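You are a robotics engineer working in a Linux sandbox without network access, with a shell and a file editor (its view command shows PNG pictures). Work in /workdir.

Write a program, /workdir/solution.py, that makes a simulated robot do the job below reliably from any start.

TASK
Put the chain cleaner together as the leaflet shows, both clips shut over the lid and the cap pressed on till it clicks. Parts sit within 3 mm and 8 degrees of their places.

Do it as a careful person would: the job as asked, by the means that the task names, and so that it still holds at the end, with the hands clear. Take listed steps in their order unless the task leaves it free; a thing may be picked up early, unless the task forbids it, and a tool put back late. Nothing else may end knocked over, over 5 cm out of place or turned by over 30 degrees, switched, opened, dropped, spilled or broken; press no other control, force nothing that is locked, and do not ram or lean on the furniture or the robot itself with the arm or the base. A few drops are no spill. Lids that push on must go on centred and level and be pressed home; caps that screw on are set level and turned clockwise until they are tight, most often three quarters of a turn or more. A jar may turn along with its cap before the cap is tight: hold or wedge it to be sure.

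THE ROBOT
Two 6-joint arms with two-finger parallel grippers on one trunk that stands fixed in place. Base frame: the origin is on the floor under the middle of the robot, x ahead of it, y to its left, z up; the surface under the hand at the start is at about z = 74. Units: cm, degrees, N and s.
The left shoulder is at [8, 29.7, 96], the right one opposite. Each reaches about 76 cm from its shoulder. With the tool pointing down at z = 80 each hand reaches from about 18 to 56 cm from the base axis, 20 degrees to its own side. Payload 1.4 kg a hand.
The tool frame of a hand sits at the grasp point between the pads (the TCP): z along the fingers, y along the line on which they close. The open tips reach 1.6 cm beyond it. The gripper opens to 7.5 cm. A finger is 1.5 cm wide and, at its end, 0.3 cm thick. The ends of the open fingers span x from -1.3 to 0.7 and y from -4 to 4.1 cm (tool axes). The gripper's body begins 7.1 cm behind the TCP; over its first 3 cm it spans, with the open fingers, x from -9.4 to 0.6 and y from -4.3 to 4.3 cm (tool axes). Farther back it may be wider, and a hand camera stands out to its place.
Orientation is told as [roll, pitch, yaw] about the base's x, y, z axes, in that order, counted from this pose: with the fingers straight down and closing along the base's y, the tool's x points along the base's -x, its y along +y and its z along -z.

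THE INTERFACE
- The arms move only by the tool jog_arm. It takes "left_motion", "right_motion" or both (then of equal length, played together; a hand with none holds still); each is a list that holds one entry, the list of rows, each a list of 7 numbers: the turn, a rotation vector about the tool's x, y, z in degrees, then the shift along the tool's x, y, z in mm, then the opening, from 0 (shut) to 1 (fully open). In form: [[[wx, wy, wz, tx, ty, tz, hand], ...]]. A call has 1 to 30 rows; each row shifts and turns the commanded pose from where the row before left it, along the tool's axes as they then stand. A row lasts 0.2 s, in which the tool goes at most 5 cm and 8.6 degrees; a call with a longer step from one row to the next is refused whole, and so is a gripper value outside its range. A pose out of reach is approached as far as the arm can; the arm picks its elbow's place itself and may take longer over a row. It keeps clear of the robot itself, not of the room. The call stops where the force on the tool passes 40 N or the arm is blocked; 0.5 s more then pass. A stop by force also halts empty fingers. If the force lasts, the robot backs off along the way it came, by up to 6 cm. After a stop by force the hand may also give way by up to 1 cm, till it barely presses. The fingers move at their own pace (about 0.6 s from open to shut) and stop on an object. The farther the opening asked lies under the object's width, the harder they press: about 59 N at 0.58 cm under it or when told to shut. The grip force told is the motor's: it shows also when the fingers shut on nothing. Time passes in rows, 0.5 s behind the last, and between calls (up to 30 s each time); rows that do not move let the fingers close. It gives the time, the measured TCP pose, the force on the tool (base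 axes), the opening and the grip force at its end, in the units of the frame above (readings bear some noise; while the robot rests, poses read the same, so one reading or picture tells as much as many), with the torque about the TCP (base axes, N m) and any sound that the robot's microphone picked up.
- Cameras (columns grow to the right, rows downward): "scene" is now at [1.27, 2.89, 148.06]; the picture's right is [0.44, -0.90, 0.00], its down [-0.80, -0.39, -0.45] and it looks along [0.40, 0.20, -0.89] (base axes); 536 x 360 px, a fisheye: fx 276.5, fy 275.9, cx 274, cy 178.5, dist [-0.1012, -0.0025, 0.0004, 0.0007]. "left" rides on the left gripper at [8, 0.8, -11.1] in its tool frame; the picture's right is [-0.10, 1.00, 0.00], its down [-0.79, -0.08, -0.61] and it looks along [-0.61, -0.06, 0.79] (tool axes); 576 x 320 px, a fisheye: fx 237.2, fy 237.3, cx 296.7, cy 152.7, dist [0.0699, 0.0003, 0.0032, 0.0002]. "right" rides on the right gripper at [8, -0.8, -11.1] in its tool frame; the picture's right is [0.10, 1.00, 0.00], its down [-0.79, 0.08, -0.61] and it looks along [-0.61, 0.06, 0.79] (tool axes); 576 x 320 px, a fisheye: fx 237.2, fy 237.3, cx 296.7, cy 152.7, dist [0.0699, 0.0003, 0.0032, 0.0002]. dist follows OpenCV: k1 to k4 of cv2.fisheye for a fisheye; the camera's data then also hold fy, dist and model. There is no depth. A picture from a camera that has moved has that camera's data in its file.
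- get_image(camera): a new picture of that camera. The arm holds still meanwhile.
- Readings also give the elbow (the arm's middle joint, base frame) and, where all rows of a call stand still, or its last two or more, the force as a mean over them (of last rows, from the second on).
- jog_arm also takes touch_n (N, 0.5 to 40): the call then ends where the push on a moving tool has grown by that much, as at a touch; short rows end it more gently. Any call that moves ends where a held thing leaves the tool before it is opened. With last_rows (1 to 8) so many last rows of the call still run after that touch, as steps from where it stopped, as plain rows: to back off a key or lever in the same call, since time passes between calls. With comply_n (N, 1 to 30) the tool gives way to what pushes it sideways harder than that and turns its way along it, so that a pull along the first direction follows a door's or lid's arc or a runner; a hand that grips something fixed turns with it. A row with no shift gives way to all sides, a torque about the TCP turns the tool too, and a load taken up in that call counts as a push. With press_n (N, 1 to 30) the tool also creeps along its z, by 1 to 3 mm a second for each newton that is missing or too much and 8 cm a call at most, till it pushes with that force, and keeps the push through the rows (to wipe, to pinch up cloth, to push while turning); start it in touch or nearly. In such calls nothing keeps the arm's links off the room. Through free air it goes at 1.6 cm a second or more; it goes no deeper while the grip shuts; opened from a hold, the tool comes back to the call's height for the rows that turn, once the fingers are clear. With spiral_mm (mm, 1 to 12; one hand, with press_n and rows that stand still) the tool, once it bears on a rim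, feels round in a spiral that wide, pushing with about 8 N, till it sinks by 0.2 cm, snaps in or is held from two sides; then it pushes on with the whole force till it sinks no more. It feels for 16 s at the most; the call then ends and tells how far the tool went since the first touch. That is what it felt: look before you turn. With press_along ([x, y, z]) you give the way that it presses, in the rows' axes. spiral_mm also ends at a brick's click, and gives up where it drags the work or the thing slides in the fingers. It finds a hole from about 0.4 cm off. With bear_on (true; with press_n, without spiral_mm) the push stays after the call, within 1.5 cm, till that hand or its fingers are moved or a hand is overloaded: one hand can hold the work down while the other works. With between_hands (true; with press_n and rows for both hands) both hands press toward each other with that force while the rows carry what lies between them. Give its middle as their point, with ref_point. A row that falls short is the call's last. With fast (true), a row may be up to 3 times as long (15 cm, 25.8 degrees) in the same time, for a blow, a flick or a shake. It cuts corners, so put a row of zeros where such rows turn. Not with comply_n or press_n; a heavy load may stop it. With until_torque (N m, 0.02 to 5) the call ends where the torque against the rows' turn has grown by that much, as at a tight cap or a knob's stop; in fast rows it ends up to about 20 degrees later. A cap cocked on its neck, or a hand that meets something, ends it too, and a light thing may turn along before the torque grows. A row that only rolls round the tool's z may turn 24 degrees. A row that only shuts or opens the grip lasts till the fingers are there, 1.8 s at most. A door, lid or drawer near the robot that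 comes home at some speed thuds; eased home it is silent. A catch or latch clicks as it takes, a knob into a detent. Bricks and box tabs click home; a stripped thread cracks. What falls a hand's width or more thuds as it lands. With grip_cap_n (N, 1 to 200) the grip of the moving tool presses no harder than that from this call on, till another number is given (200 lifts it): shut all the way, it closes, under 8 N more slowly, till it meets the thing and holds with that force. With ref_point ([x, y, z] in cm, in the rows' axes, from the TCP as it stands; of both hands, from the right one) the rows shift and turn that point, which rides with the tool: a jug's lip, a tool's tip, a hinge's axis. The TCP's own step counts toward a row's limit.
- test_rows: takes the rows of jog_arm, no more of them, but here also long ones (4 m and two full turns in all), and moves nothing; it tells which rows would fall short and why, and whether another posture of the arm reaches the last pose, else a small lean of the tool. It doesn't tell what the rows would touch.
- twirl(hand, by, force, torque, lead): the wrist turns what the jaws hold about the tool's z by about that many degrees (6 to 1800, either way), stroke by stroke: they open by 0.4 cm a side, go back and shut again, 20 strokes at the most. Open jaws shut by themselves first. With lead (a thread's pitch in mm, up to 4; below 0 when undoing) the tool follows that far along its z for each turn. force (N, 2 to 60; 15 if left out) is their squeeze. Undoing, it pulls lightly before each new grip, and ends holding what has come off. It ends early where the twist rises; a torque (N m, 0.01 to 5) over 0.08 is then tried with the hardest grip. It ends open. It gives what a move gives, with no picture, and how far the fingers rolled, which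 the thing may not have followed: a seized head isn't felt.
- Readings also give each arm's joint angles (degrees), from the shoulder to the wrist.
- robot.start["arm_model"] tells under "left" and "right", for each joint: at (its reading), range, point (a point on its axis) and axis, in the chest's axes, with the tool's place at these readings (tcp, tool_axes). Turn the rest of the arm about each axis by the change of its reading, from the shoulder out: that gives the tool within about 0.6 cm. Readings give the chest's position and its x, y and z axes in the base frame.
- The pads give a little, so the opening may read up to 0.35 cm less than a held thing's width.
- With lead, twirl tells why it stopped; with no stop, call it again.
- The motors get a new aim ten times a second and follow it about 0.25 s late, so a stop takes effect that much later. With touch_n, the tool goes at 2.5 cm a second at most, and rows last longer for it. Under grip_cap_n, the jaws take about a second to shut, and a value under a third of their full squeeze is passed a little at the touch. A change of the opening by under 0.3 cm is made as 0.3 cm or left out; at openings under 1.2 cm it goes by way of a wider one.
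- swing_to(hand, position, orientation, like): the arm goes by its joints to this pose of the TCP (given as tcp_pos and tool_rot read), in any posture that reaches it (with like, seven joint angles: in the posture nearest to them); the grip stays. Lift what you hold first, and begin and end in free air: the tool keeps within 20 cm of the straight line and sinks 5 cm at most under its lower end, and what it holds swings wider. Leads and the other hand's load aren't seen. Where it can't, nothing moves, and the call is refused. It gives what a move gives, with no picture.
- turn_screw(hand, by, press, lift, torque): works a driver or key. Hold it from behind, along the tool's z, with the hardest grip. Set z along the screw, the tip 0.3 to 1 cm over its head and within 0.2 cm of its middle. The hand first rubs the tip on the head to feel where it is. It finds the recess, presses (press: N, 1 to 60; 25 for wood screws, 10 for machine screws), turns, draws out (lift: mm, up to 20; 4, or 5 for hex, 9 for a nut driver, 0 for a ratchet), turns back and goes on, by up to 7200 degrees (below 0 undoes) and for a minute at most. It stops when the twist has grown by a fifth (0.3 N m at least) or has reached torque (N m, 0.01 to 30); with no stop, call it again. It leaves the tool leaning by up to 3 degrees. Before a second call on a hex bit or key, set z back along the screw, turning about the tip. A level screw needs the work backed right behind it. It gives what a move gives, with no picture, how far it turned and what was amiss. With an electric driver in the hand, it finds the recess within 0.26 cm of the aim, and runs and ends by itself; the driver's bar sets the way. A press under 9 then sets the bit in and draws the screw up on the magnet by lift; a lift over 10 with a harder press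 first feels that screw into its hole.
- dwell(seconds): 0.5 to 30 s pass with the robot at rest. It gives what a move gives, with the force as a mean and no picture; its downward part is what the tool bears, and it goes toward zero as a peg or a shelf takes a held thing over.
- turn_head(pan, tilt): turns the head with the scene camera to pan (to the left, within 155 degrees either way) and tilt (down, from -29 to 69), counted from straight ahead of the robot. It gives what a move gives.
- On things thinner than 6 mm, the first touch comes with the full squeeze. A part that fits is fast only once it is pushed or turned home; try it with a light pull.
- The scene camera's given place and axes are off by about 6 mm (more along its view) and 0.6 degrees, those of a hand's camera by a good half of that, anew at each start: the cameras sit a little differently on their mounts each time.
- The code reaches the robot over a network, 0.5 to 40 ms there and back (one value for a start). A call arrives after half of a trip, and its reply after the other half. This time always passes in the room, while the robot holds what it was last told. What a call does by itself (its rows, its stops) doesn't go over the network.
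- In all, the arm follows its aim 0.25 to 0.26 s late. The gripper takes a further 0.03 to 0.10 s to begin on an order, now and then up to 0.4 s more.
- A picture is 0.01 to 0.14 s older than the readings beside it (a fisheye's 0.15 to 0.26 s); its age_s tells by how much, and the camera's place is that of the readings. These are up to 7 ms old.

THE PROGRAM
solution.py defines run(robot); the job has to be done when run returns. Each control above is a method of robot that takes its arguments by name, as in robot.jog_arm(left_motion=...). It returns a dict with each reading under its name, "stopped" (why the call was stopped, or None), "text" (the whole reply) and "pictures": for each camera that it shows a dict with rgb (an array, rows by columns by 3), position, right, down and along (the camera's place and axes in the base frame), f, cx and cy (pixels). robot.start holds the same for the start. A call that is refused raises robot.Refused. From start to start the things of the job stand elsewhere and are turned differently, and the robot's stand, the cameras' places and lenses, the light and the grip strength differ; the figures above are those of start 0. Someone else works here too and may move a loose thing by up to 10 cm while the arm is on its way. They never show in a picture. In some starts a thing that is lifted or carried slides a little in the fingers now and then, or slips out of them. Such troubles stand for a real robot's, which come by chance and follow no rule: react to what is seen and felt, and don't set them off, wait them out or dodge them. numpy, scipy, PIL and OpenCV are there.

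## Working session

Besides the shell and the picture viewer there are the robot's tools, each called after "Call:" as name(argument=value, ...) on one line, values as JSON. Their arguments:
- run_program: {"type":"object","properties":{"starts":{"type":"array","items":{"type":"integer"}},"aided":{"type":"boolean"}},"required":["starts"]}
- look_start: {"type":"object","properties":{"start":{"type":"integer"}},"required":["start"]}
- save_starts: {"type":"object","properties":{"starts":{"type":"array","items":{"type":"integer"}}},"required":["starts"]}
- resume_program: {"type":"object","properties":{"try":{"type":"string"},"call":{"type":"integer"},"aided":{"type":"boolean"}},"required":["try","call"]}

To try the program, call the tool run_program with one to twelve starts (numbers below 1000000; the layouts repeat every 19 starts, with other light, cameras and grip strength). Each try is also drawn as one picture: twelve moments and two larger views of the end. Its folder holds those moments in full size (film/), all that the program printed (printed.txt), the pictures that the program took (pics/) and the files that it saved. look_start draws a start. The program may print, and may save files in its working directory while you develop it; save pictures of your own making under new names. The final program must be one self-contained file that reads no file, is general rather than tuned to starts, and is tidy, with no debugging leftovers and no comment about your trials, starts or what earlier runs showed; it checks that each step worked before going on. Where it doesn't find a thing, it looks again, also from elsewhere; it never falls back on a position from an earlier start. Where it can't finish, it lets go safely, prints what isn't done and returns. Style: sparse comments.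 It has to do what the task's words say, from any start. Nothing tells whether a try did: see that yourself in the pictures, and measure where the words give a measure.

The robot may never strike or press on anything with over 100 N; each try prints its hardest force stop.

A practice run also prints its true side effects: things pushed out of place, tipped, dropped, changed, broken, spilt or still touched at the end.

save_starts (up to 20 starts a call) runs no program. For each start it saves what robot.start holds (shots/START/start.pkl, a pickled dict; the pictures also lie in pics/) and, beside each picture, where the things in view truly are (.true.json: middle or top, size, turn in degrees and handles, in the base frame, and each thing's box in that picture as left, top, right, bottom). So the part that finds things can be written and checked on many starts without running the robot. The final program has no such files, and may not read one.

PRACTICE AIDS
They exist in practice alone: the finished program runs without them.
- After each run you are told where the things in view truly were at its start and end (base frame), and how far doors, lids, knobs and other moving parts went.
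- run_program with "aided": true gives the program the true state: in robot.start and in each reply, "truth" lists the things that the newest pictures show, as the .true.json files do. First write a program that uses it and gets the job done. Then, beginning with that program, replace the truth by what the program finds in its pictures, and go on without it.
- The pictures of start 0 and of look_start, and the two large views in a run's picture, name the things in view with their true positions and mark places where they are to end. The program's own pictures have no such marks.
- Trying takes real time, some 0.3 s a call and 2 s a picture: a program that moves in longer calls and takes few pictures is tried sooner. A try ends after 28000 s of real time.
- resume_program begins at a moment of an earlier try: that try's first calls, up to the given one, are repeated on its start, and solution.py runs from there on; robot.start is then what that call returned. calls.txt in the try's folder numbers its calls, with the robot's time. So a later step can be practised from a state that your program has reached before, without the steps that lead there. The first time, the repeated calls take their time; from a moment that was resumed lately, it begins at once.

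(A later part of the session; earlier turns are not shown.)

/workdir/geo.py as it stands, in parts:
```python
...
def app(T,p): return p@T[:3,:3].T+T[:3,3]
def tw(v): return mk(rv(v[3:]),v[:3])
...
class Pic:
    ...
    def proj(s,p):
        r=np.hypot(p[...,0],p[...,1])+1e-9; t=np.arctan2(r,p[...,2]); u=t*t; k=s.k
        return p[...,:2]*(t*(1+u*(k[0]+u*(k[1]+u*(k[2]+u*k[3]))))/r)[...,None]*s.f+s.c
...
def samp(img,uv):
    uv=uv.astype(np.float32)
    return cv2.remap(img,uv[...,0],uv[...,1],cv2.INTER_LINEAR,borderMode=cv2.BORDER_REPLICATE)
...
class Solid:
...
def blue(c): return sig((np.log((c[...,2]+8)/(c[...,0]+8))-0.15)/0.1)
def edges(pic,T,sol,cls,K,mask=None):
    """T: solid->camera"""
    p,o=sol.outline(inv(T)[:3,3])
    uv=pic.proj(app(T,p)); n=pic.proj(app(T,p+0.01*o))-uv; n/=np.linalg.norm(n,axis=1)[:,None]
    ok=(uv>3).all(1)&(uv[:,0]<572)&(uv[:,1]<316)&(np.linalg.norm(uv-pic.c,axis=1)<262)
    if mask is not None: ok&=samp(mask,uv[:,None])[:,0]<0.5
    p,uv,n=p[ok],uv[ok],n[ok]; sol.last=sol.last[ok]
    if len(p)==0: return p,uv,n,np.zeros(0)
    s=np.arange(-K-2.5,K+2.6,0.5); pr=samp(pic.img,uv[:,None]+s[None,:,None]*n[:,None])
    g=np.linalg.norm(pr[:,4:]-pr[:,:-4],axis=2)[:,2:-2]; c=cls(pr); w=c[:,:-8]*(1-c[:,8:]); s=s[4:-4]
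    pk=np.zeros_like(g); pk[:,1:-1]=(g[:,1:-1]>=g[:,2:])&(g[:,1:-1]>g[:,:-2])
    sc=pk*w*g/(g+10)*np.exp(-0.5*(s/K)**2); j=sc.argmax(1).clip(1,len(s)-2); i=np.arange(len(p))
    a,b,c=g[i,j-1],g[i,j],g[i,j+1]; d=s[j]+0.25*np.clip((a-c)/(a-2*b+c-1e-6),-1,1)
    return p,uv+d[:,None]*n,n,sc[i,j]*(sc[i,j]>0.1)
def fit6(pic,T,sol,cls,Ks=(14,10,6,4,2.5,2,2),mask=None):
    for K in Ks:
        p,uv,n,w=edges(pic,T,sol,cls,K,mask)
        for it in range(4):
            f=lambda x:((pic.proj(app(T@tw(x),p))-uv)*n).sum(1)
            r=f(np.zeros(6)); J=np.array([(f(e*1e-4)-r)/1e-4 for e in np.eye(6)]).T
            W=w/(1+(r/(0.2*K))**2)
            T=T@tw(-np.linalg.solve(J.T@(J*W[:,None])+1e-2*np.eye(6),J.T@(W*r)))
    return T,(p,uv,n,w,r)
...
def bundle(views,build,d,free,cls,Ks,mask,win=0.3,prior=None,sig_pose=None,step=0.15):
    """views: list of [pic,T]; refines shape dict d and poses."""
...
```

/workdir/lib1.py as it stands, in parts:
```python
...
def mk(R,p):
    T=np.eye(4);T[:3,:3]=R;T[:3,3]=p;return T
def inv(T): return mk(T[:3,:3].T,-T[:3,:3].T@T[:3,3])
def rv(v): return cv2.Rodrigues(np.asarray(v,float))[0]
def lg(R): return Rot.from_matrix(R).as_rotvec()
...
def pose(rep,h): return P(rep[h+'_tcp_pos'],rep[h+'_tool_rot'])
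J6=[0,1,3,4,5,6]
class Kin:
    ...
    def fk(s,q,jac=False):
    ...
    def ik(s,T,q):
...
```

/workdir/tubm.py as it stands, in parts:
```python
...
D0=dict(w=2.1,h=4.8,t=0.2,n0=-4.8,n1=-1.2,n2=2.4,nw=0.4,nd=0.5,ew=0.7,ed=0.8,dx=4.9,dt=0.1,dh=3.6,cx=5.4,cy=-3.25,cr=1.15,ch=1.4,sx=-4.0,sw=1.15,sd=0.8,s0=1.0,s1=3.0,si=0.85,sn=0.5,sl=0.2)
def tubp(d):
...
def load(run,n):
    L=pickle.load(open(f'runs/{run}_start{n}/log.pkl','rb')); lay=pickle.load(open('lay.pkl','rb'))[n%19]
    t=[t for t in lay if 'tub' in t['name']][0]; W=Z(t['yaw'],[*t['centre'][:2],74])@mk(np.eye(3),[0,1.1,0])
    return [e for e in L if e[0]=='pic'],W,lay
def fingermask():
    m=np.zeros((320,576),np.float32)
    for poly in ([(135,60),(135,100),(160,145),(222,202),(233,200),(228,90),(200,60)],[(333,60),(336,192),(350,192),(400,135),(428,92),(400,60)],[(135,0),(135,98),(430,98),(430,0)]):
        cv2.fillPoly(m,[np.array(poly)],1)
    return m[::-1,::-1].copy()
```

View /workdir/tmp/a.png

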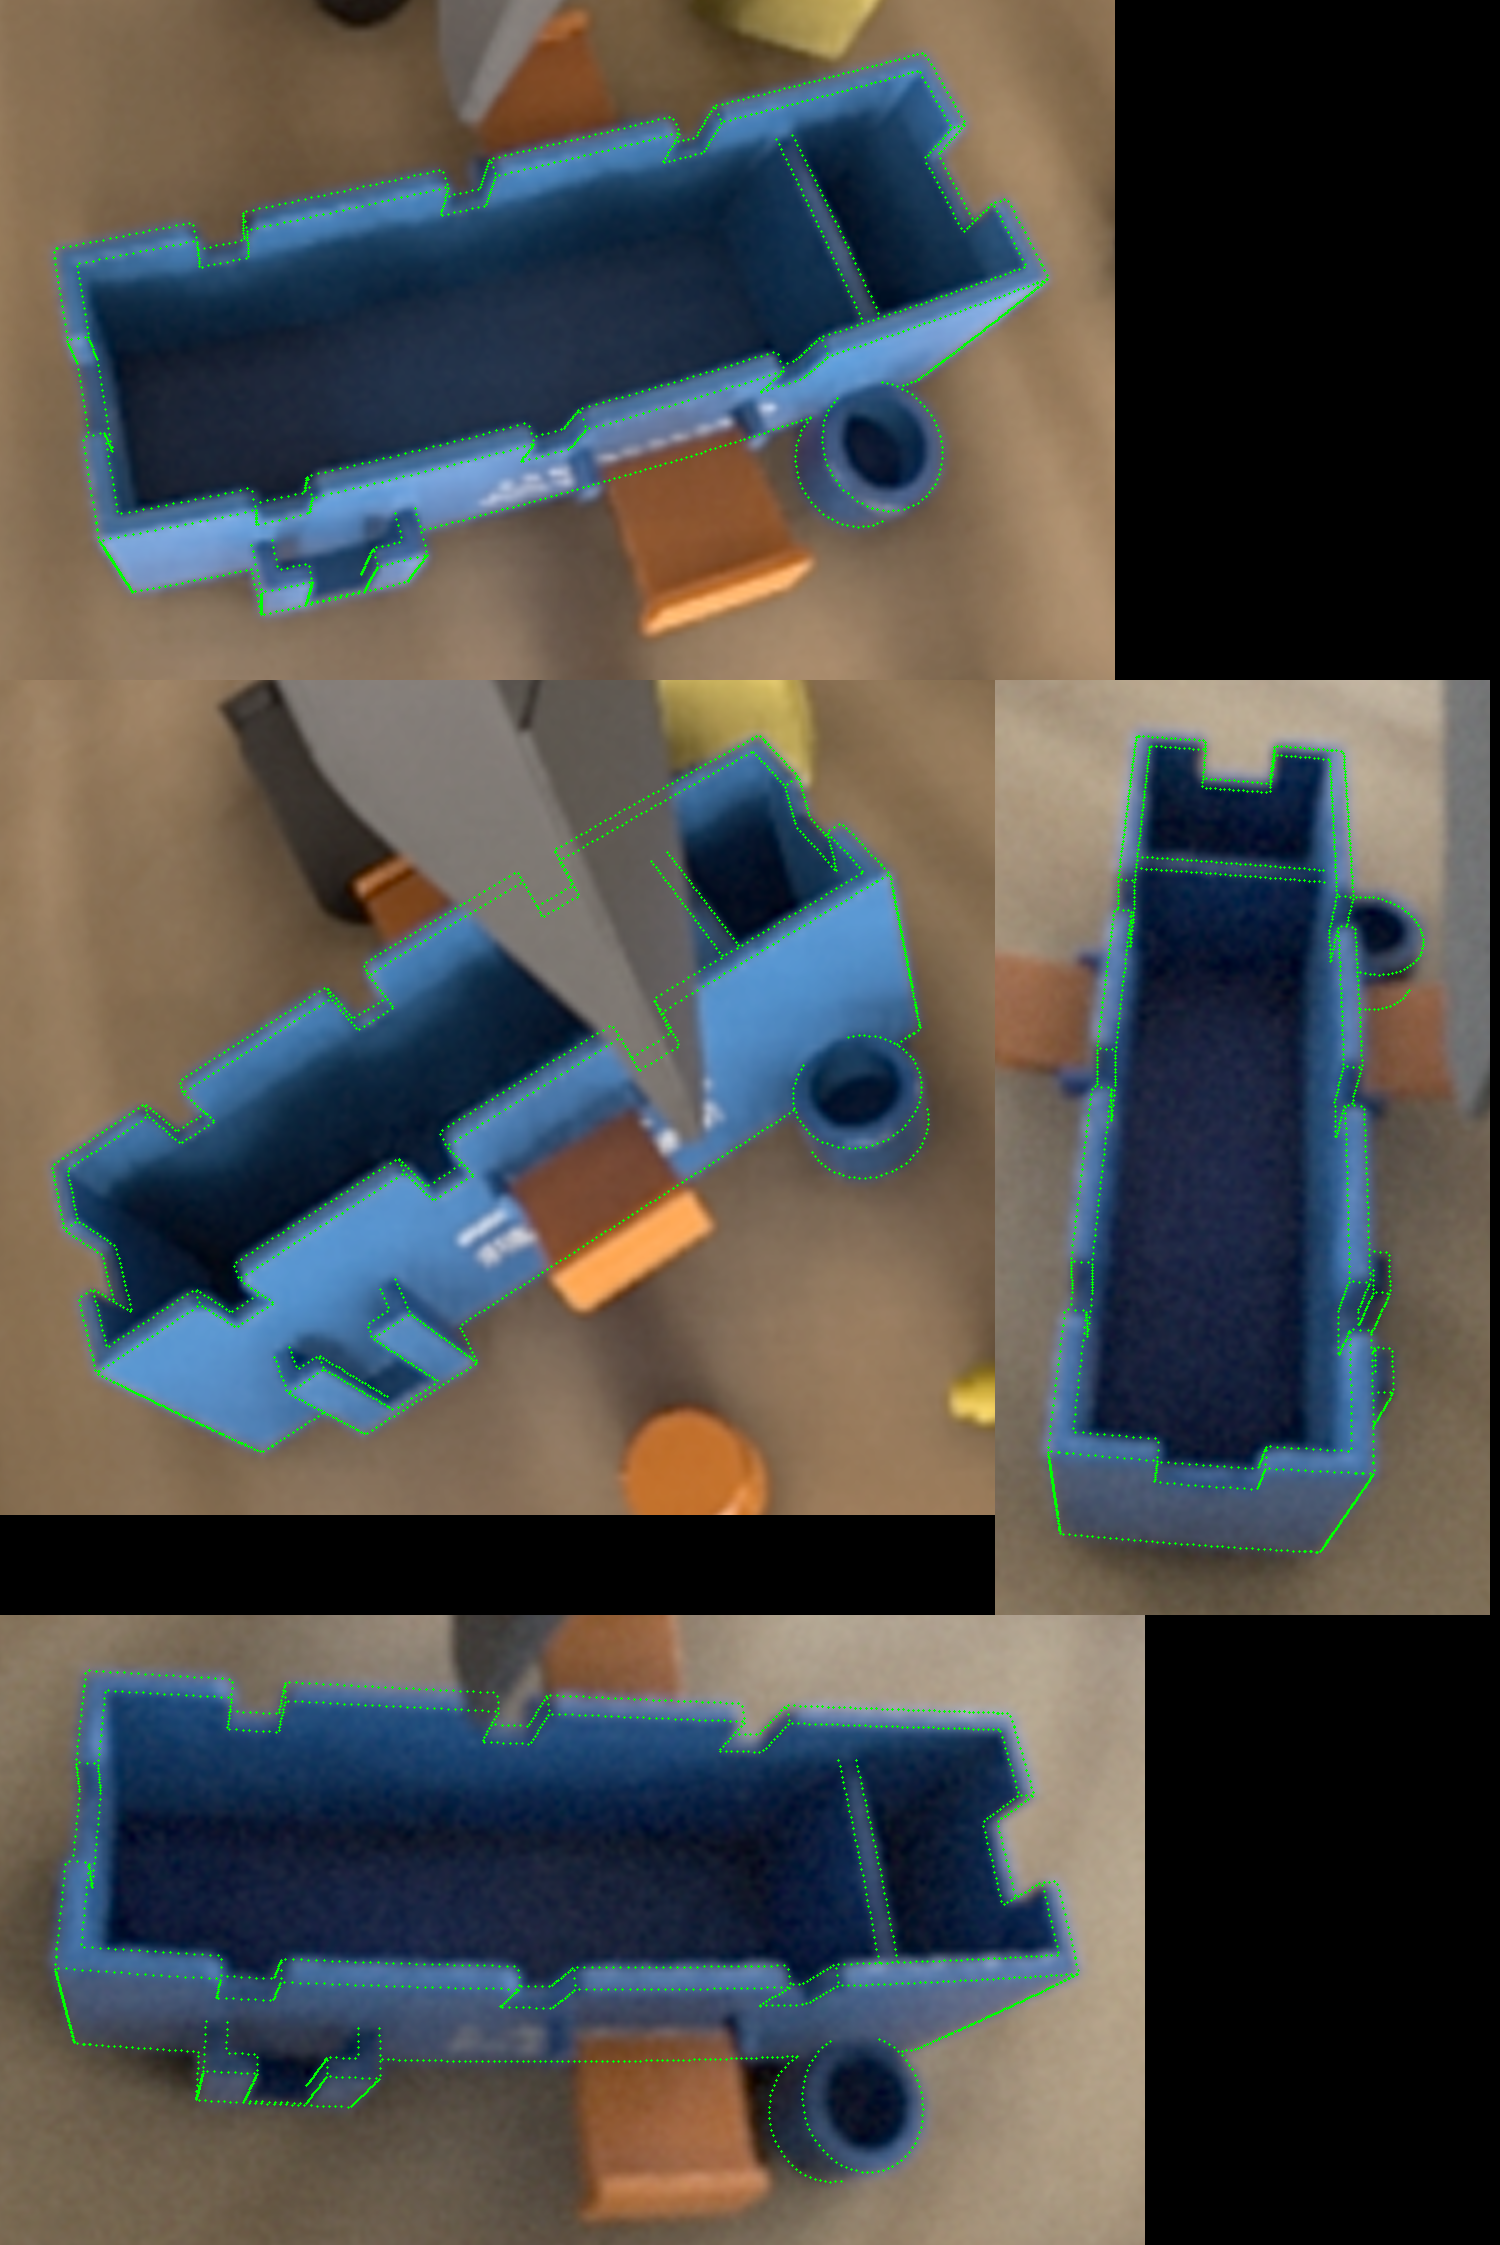

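```bash
cd /workdir; python3 - <<'E'
s=open('geo.py').read()
a=s.index("    s=np.arange(-K-2.5,K+2.6,0.5)");b=s.index("def fit6")
s=s[:a]+'''    s=np.arange(-K-3,K+3.1,0.5); pr=samp(pic.img,uv[:,None]+s[None,:,None]*n[:,None])
    c=cls(pr); w=c[:,:-8]*(1-c[:,8:]); lam=getattr(cls,'lam',0)
    g0=np.linalg.norm(pr[:,:-8]-pr[:,8:],axis=2); s=s[4:-4]; i=np.arange(len(p))
    j=(w*g0/(g0+15)*np.exp(-0.5*(s/K)**2)).argmax(1)
    ci=pr[i,j.clip(0,None)]; co=pr[i,j+8]
    v=co-ci if not lam else co-lam*ci*((ci*co).sum(1)/((ci*ci).sum(1)+1))[:,None]
    f=(pr*(v/(np.linalg.norm(v,axis=1)[:,None]+1e-6))[:,None]).sum(2); g=(f[:,4:]-f[:,:-4])[:,2:-2]
    near=np.abs(np.arange(len(s))-j[:,None])<=3
    k=np.where(near,g,-1e3).argmax(1).clip(1,len(s)-2)
    a,b,c=g[i,k-1],g[i,k],g[i,k+1]; d=s[k]+0.25*np.clip((a-c)/(a-2*b+c-1e-6),-1,1)
    sc=w[i,j]*(b>=np.maximum(a,c))*b.clip(0)**2/(b*b+50)
    return p,uv+d[:,None]*n,n,sc*(sc>0.1)
blue.lam=1
'''+s[b:]
open('geo.py','w').write(s)
E
cat > t2.py <<'E'
from tubm import *
views,d=pickle.load(open('tmp/tubfit.pkl','rb'));M=fingermask()
free=['w','h','n0','n1','n2','nw','nd','ew','ed','cx','cy','cr','ch','sx','sw','sd','s1']
for n in (0,16):
    dd=bundle([v for v in views if v[2]==n],tubp,dict(d),free,blue,(4,3,2.5,2,2,2),M,win=0)
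d=bundle(views,tubp,d,free,blue,(2,2,2),M,win=0)
pickle.dump((views,d),open('tmp/tubfit2.pkl','wb'))
sol=Solid(tubp(d))
for n in (0,16):
    E,W,lay=load('005',n);S=pickle.load(open(f'shots/{n}/start.pkl','rb'));k=Kin(S,'left')
    for v in views:
        if v[2]!=n: continue
        pic,T,_,i=v; rep=E[i][3]; q=np.array(rep['left_joint angles'])[J6]; qp=np.array(E[i-1][3]['left_joint angles'])[J6]
        T,(p,uv,nn,w,r)=fit6(pic,T,sol,blue,(2,2),M)
        X=inv(pose(rep,'left'))@pic.T
        qt,_=k.ik(W@inv(T)@inv(X),q)
        if w.sum()>200: print(i,int(w.sum()),round(np.median(np.abs(r[w>.3])),2),np.sign(q-qp).astype(int),np.round(qt-q,1),np.round(q))
E
python3 t2.py
```

```text
med 0.1918410211801584 {'w': '2.184~0.001', 'h': '4.745~0.008', 'n0': '-5.007~0.006', 'n1': '-1.104~0.006', 'n2': '2.798~0.005', 'nw': '0.388~0.003', 'nd': '1.026~0.009', 'ew': '0.736~0.003', 'ed': '1.034~0.007', 'cx': '5.498~0.006', 'cy': '-3.272~0.007', 'cr': '1.113~0.005', 'ch': '1.420~0.018', 'sx': '-4.226~0.007', 'sw': '1.249~0.008', 'sd': '0.721~0.005', 's1': '2.445~0.030'}
med 0.2234102338552395 {'w': '2.190~0.002', 'h': '4.876~0.017', 'n0': '-4.953~0.008', 'n1': '-1.051~0.009', 'n2': '2.838~0.012', 'nw': '0.365~0.004', 'nd': '1.012~0.017', 'ew': '0.732~0.005', 'ed': '1.009~0.011', 'cx': '5.541~0.009', 'cy': '-3.342~0.009', 'cr': '1.097~0.007', 'ch': '1.529~0.021', 'sx': '-4.205~0.008', 'sw': '1.219~0.008', 'sd': '0.747~0.004', 's1': '2.764~0.029'}
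med 0.21125009655951624 {'w': '2.185~0.001', 'h': '4.756~0.007', 'n0': '-4.993~0.005', 'n1': '-1.094~0.005', 'n2': '2.801~0.005', 'nw': '0.388~0.002', 'nd': '1.019~0.008', 'ew': '0.734~0.003', 'ed': '1.027~0.006', 'cx': '5.505~0.005', 'cy': '-3.288~0.005', 'cr': '1.119~0.004', 'ch': '1.415~0.014', 'sx': '-4.215~0.005', 'sw': '1.239~0.006', 'sd': '0.746~0.003', 's1': '2.558~0.019'}
0 257 0.15 [ 1 -1  1 -1  0 -1] [-4.1  0.6 -1.7  3.4 -2.3  0.3] [ 43.  14. 126.  42.  90. -85.]
1 300 0.31 [-1  1 -1  1  0 -1] [-1.5  2.9 -4.2  4.8  0.8  2.1] [ 43.  18. 118.  42.  90. -86.]
3 316 0.15 [ 1 -1  1 -1 -1  1] [-4.   0.2 -1.1  3.1 -2.3 -1.7] [ 40.  22. 115.  45.  90. -51.]
4 271 0.15 [-1  1 -1  1  0  1] [-3.  -0.4 -0.4  1.  -2.1  0.3] [ 39.  30. 101.  48.  90. -51.]
5 318 0.13 [-1  1 -1  1  1 -1] [-2.7 -0.2 -0.9  1.8 -1.9  1. ] [ 31.  34.  93.  51.  90. -58.]
6 256 0.2 [ 1 -1  1 -1 -1  1] [-4.8 -0.3 -0.9  4.2 -4.1 -3.2] [ 33.  26. 109.  47.  90. -13.]
7 303 0.22 [-1  1 -1  1  0 -1] [-0.5  3.  -5.   5.5  1.8  2.8] [ 30.  37.  88.  53.  90. -14.]
9 355 0.22 [-1 -1  1 -1  0  1] [-1.5 -1.3  0.8  2.5 -1.3  0.7] [ 26.  25. 110.  46.  90.  24.]
12 270 0.27 [-1 -1  1 -1  0  1] [-0.4 -1.6  0.4  3.  -1.1  1.3] [ 20.  19. 119.  44.  90.  63.]
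13 239 0.15 [-1  1 -1  1  1 -1] [-1.1 -0.3 -1.   2.6 -2.1  2.6] [ 13.  28. 104.  47.  90.  58.]
15 472 0.26 [ 1 -1  1 -1 -1  1] [-0.4 -0.4 -1.3  3.8 -1.5  1.7] [ 18.  10. 130.  41.  90. 102.]
16 390 0.22 [-1  1 -1 -1  1 -1] [ 0.6 -0.4 -2.1  4.2 -0.8  4.5] [ 10.  16. 121.  41.  90.  95.]
17 499 0.31 [ 1  1 -1  1  0  1] [-0.5 -0.2 -1.4  2.6 -1.5  2.7] [ 12.  26. 107.  45.  90.  97.]
20 385 0.11 [-1  1 -1  1  0  1] [-2.2 -0.7 -0.7  1.7 -1.4  0. ] [ 19.  42.  81.  56.  90. -42.]
23 260 0.31 [ 1  1 -1  1 -1 -1] [-2.5  1.6 -2.8  3.6 -1.   1.9] [ 44.  43.  79.  56.  90. -74.]
25 231 0.13 [-1  1  1  1  1  1] [-1.5 -0.3  0.1  2.6 -1.4  0.9] [30. 58. 54. 69. 90. 29.]
26 428 0.14 [-1 -1  1 -1 -1  1] [-0.9 -0.3 -0.6  3.2 -2.   1.5] [25. 43. 83. 56. 90. 84.]
29 326 0.12 [ 1 -1  1 -1  0 -1] [-3.   1.2 -2.9  3.8 -1.6  1.3] [ 19.  10. 132.  40.  90. -99.]
30 334 0.12 [-1  1 -1  1  1  1] [-2.8 -0.3 -1.4  2.6 -1.8 -0.5] [ 15.  21. 116.  42.  90. -46.]
36 399 0.14 [-1 -1  1 -1  0  1] [-0.7 -0.2 -0.8  3.5 -1.7  1.5] [ 26.  30. 104.  48.  90.  84.]
0 282 0.25 [ 1 -1  1 -1  1 -1] [-2.4  2.1 -3.6  4.4 -3.2 -0.7] [ 35.  40.  87.  55.  91. -94.]
1 285 0.28 [ 1  1 -1  1  0  1] [-2.4  2.8 -5.7  5.2 -3.  -2.7] [ 45.  42.  80.  57.  91. -86.]
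2 301 0.23 [ 1  1 -1  1 -1  1] [-2.2  2.5 -4.7  3.7 -2.5 -2.2] [ 46.  48.  70.  61.  91. -84.]
3 377 0.21 [-1 -1  1  1  1  1] [-2.   1.9 -3.8  3.5 -2.5 -3. ] [ 34.  48.  70.  61.  91. -57.]
6 298 0.28 [-1 -1  1 -1  1  1] [-2.   1.5 -3.1  3.4 -2.1 -2.9] [ 29.  58.  55.  69.  91. -17.]
7 379 0.18 [-1 -1  1 -1  1  1] [-1.5  0.8 -1.9  2.8 -1.7 -2.9] [24. 57. 57. 68. 91. 22.]
9 399 0.25 [ 1 -1  1 -1 -1  1] [-1.7 -0.3 -0.9  2.2 -1.4 -2.2] [34. 68. 36. 78. 91. 33.]
10 257 0.21 [-1 -1  1 -1  1  1] [-1.  -0.7  0.3  1.9 -0.9 -1.8] [19. 48. 74. 61. 91. 63.]
11 269 0.17 [ 1  1 -1  1  0  1] [-1.5 -1.6  0.7  0.3 -1.1 -1.6] [21. 50. 66. 63. 91. 66.]
12 336 0.25 [ 1  1 -1  1 -1  1] [-1.6 -1.8  2.2  0.4 -1.7 -2. ] [31. 50. 65. 63. 91. 75.]
20 282 0.28 [-1  1 -1  1  0  1] [-1.5  0.2 -2.   2.6 -1.5 -2.6] [ 7. 50. 66. 62. 91.  6.]
26 346 0.23 [ 1  1 -1  1 -1 -1] [-2.5  3.2 -6.5  5.5 -3.6 -0.8] [ 25.  45.  76.  58.  90. -93.]
27 364 0.35 [-1  1 -1  1  0  1] [ -1.8   8.3 -16.4  10.5  -2.9  -2.9] [ 22.  67.  35.  77.  90. -39.]
```

```bash
cd /workdir; cat >> tubm.py <<'E'
D1=dict(D0,w=2.2,h=4.8,t=0.3,n0=-5.0,n1=-1.1,n2=2.8,nw=0.38,nd=1.05,ew=0.72,ed=1.05,dx=4.85,dt=0.15,dh=3.6,cx=5.5,cy=-3.3,cr=1.12,ch=1.4,sx=-4.2,sw=1.25,sd=0.76,s0=0.2,s1=2.5,si=0.95,sn=0.5,sl=0.28)
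def frames(k,q):
    T=np.eye(4);A=[];B=[]
    for a,p,d in zip(k.ax,k.pt,np.radians(q-k.at)):
        A.append(T[:3,:3]@a);B.append(T[:3,:3]@p+T[:3,3]);R=rv(a*d);T=T@mk(R,p-R@p)
    return np.array(A),np.array(B),T@k.T0
def gtorque(k,q):
    A,B,T=frames(k,q)
    C=[(1,1.3,(B[1]+B[2])/2),(2,1.0,(B[2]+B[3])/2),(3,0.45,(B[3]+B[4])/2),(4,0.4,B[5]),(5,0.8,app(T,np.array([-3.5,0,-11.])))]
    return np.array([sum(m*0.0981*np.cross(c-B[j],[0,0,-1])@A[j] for l,m,c in C if l>=j) for j in range(6)])
def getq(k,rep,h):
    q=np.array(rep[h+'_joint angles'])[J6]; F,J=k.fk(q,True); T=pose(rep,h)
    e=np.r_[(T[:3,3]-F[:3,3])/0.006,lg(T[:3,:3]@F[:3,:3].T)/np.radians(.03)]
    Jw=J*np.radians(1)/np.r_[[0.006]*3,[np.radians(.03)]*3][:,None]
    return q+np.linalg.solve(Jw.T@Jw+np.eye(6)/0.03**2,Jw.T@e)
E
cat > t3.py <<'E'
from tubm import *
import sys
M=fingermask();sol=Solid(tubp(D1))
views,_=pickle.load(open('tmp/tubfit2.pkl','rb'))
res={}
for n in (0,16):
    E,W,lay=load('005',n);S=pickle.load(open(f'shots/{n}/start.pkl','rb'));k=Kin(S,'left')
    L=pickle.load(open(f'runs/005_start{n}/log.pkl','rb'))
    cmds=[e[2] for e in L if e[0]=='go' and e[1]=='left'][1:]
    V=[]
    X=np.mean([inv(pose(e[3],'left'))@Pic(e[2]).T for e in E],0);X=mk(Rot.from_matrix(X[:3,:3]).as_matrix(),X[:3,3])
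    for i,e in enumerate(E):
        q=getq(k,e[3],'left');qc,_=k.ik(cmds[i],q)
        V.append(dict(pic=Pic(e[2]),q=q,dir=np.clip((qc-q)/np.array([.2,.8,.5,.6,.7,.5]),-1,1),tau=gtorque(k,q),i=i))
    names=['off']*6+['sag']*6+['back']*6+['mt']*3+['mr']*3+['W']*6+['lens']*4
    sg=np.r_[[2]*6,[.01,.3,.3,1,1,.01],[1]*6,[.3]*3,[.006]*3,[1,1,.2,.005,.005,.05],[3,3,3,.02]]
    def cam(x,v): return inv(k.fk(v['q']+x[:6]+x[6:12]*v['tau']-x[12:18]*v['dir'])@X@tw(x[18:24]))@W@tw(x[24:30])
    def setl(x,pic): pic.f=np.array([237.2,237.3])+x[30];pic.c=np.array([296.7,152.7])+x[31:33];pic.k=np.array([0.0699+x[33],0.0003,0.0032,0.0002])
    ref={v[3]:v[1] for v in views if v[2]==n}
    def r0(x):
        o=[]
        for i,T in ref.items():
            D=inv(T)@cam(x,V[i]);o.append(np.r_[D[:3,3]/.2,lg(D[:3,:3])/.02])
        return np.r_[np.concatenate(o),x/sg]
    x=least_squares(r0,np.zeros(34),loss='soft_l1',x_scale=sg).x
    for K in (8,6,5,4,3,3,2,2,2,2):
        H=np.diag(1/sg**2);G=x/sg**2;rs=[]
        for v in V:
            pic=v['pic'];setl(x,pic);T=cam(x,v);p,uv,nn,w=edges(pic,T,sol,blue,K,M)
            if len(p)<50: v['r']=None;continue
            f=lambda x:(setl(x,pic),((pic.proj(app(cam(x,v),p))-uv)*nn).sum(1))[1]
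            r=f(x);J=np.array([(f(x+e*sg*1e-3)-r)/1e-3 for e in np.eye(34)]).T/sg
            Wt=w/(1+(r/(0.25*K))**2)*0.5;H+=J.T@(J*Wt[:,None]);G+=J.T@(Wt*r);rs.append(r[w>.3]);v['r']=np.median(np.abs(r[w>.3]))
        x=x-np.linalg.solve(H,G)
    print(n,'med',np.median(np.abs(np.concatenate(rs))));sd=np.sqrt(np.diag(np.linalg.inv(H)))
    for nm in dict.fromkeys(names):
        m=np.array(names)==nm;print(nm,x[m],sd[m])
    out=[]
    for v in V:
        if v['r'] is None: continue
        setl(x,v['pic']);T0=cam(x,v);T,(p,uv,nn,w,r)=fit6(v['pic'],T0,sol,blue,(3,2,2),M);D=inv(T0)@T
        out.append([v['pic'],T0,n,v['i']])
        if w.sum()>250: print(v['i'],int(w.sum()),round(v['r'],2),round(np.median(np.abs(r[w>.3])),2),app(D,np.array([0,0,3.]))-[0,0,3],np.degrees(lg(D[:3,:3])))
    res[n]=(x,out,[cam(x,v) for v in V])
pickle.dump(res,open('tmp/ba.pkl','wb'))
E
python3 t3.py
```

```text
0 med 0.5154898483306136
off [-1.287  2.001  1.92   2.439 -3.068  1.881] [1.193 0.476 0.387 0.25  0.049 0.337]
sag [ 0.    -0.035 -0.827  0.361 -2.646 -0.   ] [0.01  0.025 0.109 0.407 0.502 0.01 ]
back [ 0.152 -0.191 -0.291  0.042 -1.047  0.809] [0.006 0.023 0.021 0.033 0.119 0.017]
mt [ 0.185 -0.292 -0.867] [0.084 0.113 0.15 ]
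mr [-0.009 -0.001 -0.003] [0.003 0.004 0.005]
W [-0.245 -0.608 -0.214 -0.01   0.007  0.008] [0.327 0.606 0.168 0.002 0.003 0.021]
lens [ 0.079 -3.12   0.616 -0.004] [0.597 0.801 0.783 0.001]
0 255 0.27 0.15 [ 0.029 -0.018  0.055] [ 0.13  -0.369 -0.134]
3 314 1.11 0.16 [-0.105  0.109  0.051] [ 0.181 -0.406  0.431]
4 277 1.66 0.29 [-0.265  0.158  0.046] [-1.626  1.035  0.124]
5 316 0.34 0.14 [-0.044 -0.014  0.047] [ 0.054  0.903 -0.04 ]
6 255 0.58 0.2 [-0.032 -0.032 -0.067] [ 1.667 -2.096  0.716]
7 279 0.94 0.21 [-0.029 -0.119 -0.248] [-3.497 -0.628  0.774]
9 353 0.34 0.15 [0.008 0.035 0.039] [0.125 0.043 0.07 ]
12 271 0.71 0.27 [ 0.081 -0.013  0.037] [0.138 0.671 0.578]
14 263 0.88 0.17 [-0.137  0.096  0.22 ] [ 2.748  1.127 -0.673]
15 469 0.33 0.2 [ 0.021 -0.036  0.057] [0.142 0.442 0.343]
16 387 0.81 0.41 [ 0.092  0.005 -0.002] [1.689 0.767 0.118]
17 496 1.06 0.29 [-0.281 -0.014  0.197] [ 0.177  1.077 -0.793]
20 385 0.31 0.12 [-0.03   0.01  -0.049] [-1.109  1.229 -0.425]
23 259 0.39 0.31 [ 0.034 -0.021 -0.083] [-0.848  0.598 -0.188]
26 427 0.39 0.18 [ 0.107 -0.129  0.143] [ 0.89  -0.256  0.098]
29 317 1.28 0.12 [-0.164 -0.016 -0.   ] [-0.893  0.747 -0.474]
30 327 0.26 0.11 [0.015 0.053 0.009] [-0.655  0.574 -0.022]
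31 358 0.59 0.18 [ 0.085  0.044 -0.037] [-3.137  0.088  0.002]
36 399 0.53 0.15 [-0.051  0.001  0.067] [ 0.744 -0.094  0.01 ]
16 med 0.5611215978860917
off [-1.125  0.4   -1.838  0.774 -2.42  -0.655] [1.024 0.616 0.44  0.191 0.176 0.359]
sag [ 0.    -0.044  0.554 -1.996  0.419 -0.   ] [0.01  0.028 0.082 0.483 0.687 0.01 ]
back [ 0.233  0.135 -0.094  0.127  0.526  1.663] [0.011 0.017 0.011 0.034 0.139 0.061]
mt [ 0.338  0.027 -0.458] [0.085 0.136 0.184]
mr [ 0.013 -0.008 -0.008] [0.004 0.004 0.005]
W [ 0.185 -0.61  -0.207  0.001 -0.009  0.003] [0.728 0.288 0.181 0.003 0.002 0.018]
lens [ 1.336 -2.648 -5.605 -0.005] [0.784 1.029 0.942 0.002]
0 280 1.26 0.24 [-0.041  0.296  0.179] [0.512 0.996 1.037]
1 287 0.46 0.29 [0.068 0.052 0.053] [ 0.94   0.44  -0.703]
2 312 0.89 0.25 [-0.078  0.028  0.2  ] [-0.058  0.328 -0.616]
3 371 0.24 0.21 [-0.011  0.    -0.005] [ 0.102  0.417 -0.049]
6 299 0.33 0.31 [-0.039 -0.022  0.05 ] [0.096 0.121 0.172]
7 377 0.3 0.26 [ 0.021 -0.032  0.098] [ 0.257 -0.045  0.266]
9 397 1.09 0.28 [-0.147 -0.094 -0.347] [-0.481  0.367 -0.389]
10 256 0.37 0.25 [-0.069  0.001  0.006] [ 0.108 -0.533 -0.296]
11 261 0.91 0.23 [-0.094 -0.476 -0.327] [-1.404 -0.752 -0.817]
12 302 0.57 0.24 [ 0.022  0.414 -0.131] [-2.828  1.41   0.31 ]
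20 307 0.46 0.29 [ 0.016  0.084 -0.056] [ 0.581 -0.51   0.271]
24 405 0.64 0.33 [ 0.63   0.394 -0.617] [-1.557 -1.195 -1.167]
26 350 0.62 0.24 [ 0.142  0.018 -0.218] [0.402 1.425 1.089]
27 369 0.44 0.42 [-0.165  0.134  0.221] [0.9   0.342 0.495]
```

```bash
cd /workdir && ls -la && cat lib1.py && ls runs
```

```text
total 124
drwxr-xr-x  7 agent agent  4096 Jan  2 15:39 .
drwxr-xr-x 22 root  root   4096 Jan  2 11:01 ..
-rw-r--r--  1 agent agent   748 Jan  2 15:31 crop.py
-rw-r--r--  1 agent agent  9346 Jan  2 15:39 geo.py
-rw-r--r--  1 agent agent 43073 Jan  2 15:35 lay.pkl
-rw-r--r--  1 agent agent   743 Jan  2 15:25 lib0.py
-rw-r--r--  1 agent agent  3238 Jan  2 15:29 lib1.py
-rw-r--r--  1 agent agent   668 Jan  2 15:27 mont.py
drwxr-xr-x  2 agent agent  4096 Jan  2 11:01 pics
drwxr-xr-x 26 agent agent  4096 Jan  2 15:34 runs
drwxr-xr-x 21 agent agent  4096 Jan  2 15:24 shots
-rw-r--r--  1 agent agent  3938 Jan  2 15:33 solution.py
drwxr-xr-x  3 agent agent  4096 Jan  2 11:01 start0
-rw-r--r--  1 agent agent   843 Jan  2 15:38 t1.py
-rw-r--r--  1 agent agent   948 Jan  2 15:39 t2.py
-rw-r--r--  1 agent agent  2598 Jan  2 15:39 t3.py
drwxr-xr-x  2 agent agent  4096 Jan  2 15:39 tmp
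-rw-r--r--  1 agent agent  2638 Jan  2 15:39 tubm.py
import numpy as np, cv2, pickle, json
from scipy.spatial.transform import Rotation as Rot
R0=np.diag([-1.,1,-1])
def rpy2R(r): return Rot.from_euler('xyz',r,degrees=True).as_matrix()@R0
def R2rpy(R): return Rot.from_matrix(R@R0).as_euler('xyz',degrees=True)
def mk(R,p):
    T=np.eye(4);T[:3,:3]=R;T[:3,3]=p;return T
def inv(T): return mk(T[:3,:3].T,-T[:3,:3].T@T[:3,3])
def rv(v): return cv2.Rodrigues(np.asarray(v,float))[0]
def lg(R): return Rot.from_matrix(R).as_rotvec()
def P(p,rpy): return mk(rpy2R(rpy),p)
def pose(rep,h): return P(rep[h+'_tcp_pos'],rep[h+'_tool_rot'])
J6=[0,1,3,4,5,6]
class Kin:
    def __init__(s,start,h):
        m=start['arm_model'][h]
        s.at=np.array(m['at'])[J6]; s.rng=np.array(m['range'])[J6]
        s.pt=np.array(m['point'])[J6]+start['chest position']; s.ax=np.array(m['axis'])[J6]
        s.ax/=np.linalg.norm(s.ax,axis=1)[:,None]
        s.T0=mk(Rot.from_matrix(np.array(m['tool_axes']).T).as_matrix(),np.array(m['tcp'])+start['chest position'])
    def fk(s,q,jac=False):
        T=np.eye(4);A=[];B=[]
        for a,p,d in zip(s.ax,s.pt,np.radians(q-s.at)):
            A.append(T[:3,:3]@a);B.append(T[:3,:3]@p+T[:3,3])
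            R=rv(a*d);T=T@mk(R,p-R@p)
        T=T@s.T0
        if not jac: return T
        A=np.array(A);B=np.array(B)
        return T,np.vstack([np.cross(A,T[:3,3]-B).T,A.T])
    def ik(s,T,q):
        q=np.array(q,float)
        for i in range(40):
            F,J=s.fk(q,True)
            e=np.r_[T[:3,3]-F[:3,3],20*lg(T[:3,:3]@F[:3,:3].T)]
            if np.linalg.norm(e)<1e-4: break
            J[3:]*=20
            d=np.degrees(np.linalg.solve(J.T@J+0.05*np.eye(6),J.T@e))
            q=np.clip(q+d*min(1,25/np.abs(d).max()),s.rng[:,0],s.rng[:,1])
        return q,np.linalg.norm(e)
def rows_between(A,B,g,step=3.0,ang=7.0):
    r=lg(A[:3,:3].T@B[:3,:3]); d=B[:3,3]-A[:3,3]
    n=int(max(1,np.ceil(np.linalg.norm(d)/step),np.ceil(np.degrees(np.linalg.norm(r))/ang)))
    rows=[];Rc=A[:3,:3].copy()
    for i in range(n):
        rows.append([*np.degrees(r/n),*(Rc.T@d/n*10),g]); Rc=Rc@rv(r/n)
    return [[float(x) for x in r] for r in rows]
class Bot:
    def __init__(s,robot):
        s.r=robot; s.rep=robot.start; s.log=[]
        s.kin={h:Kin(robot.start,h) for h in ('left','right')}
        s.cmd={h:pose(s.rep,h) for h in ('left','right')}
        s.g={'left':1,'right':1}
    def q(s,h): return np.array(s.rep[h+'_joint angles'])[J6]
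    def go(s,h,T,g=None,hold=0,step=3.0,ang=7.0,**kw):
        if g is not None: s.g[h]=g
        rows=rows_between(s.cmd[h],T,s.g[h],step,ang)+[[0,0,0,0,0,0,s.g[h]]]*hold
        for i in range(0,len(rows),30):
            s.rep=s.r.jog_arm(**{h+'_motion':[rows[i:i+30]]},**kw)
        s.cmd[h]=T.copy()
        bad=[l for l in s.rep['text'].split('\n') if 'reach' in l]
        if bad or s.rep['stopped']:
            print('!!',bad,s.rep['stopped']); s.cmd[h]=pose(s.rep,h)
        s.log.append(('go',h,T.copy(),{k:v for k,v in s.rep.items() if k!='pictures'}))
    def pic(s,c):
        r=s.r.get_image(camera=c)
        s.log.append(('pic',c,r['pictures'][c],{k:v for k,v in s.rep.items() if k!='pictures'},r.get('truth')))
        return r['pictures'][c]
    def save(s): pickle.dump(s.log,open('log.pkl','wb'))
002_start1
003_start0
004_start0
005_start0
005_start16
006_start0
006_start1
006_start2
006_start3
006_start4
006_start5
006_start6
006_start7
006_start8
006_start9
007_start10
007_start11
007_start12
007_start13
007_start14
007_start15
007_start16
007_start17
007_start18
```

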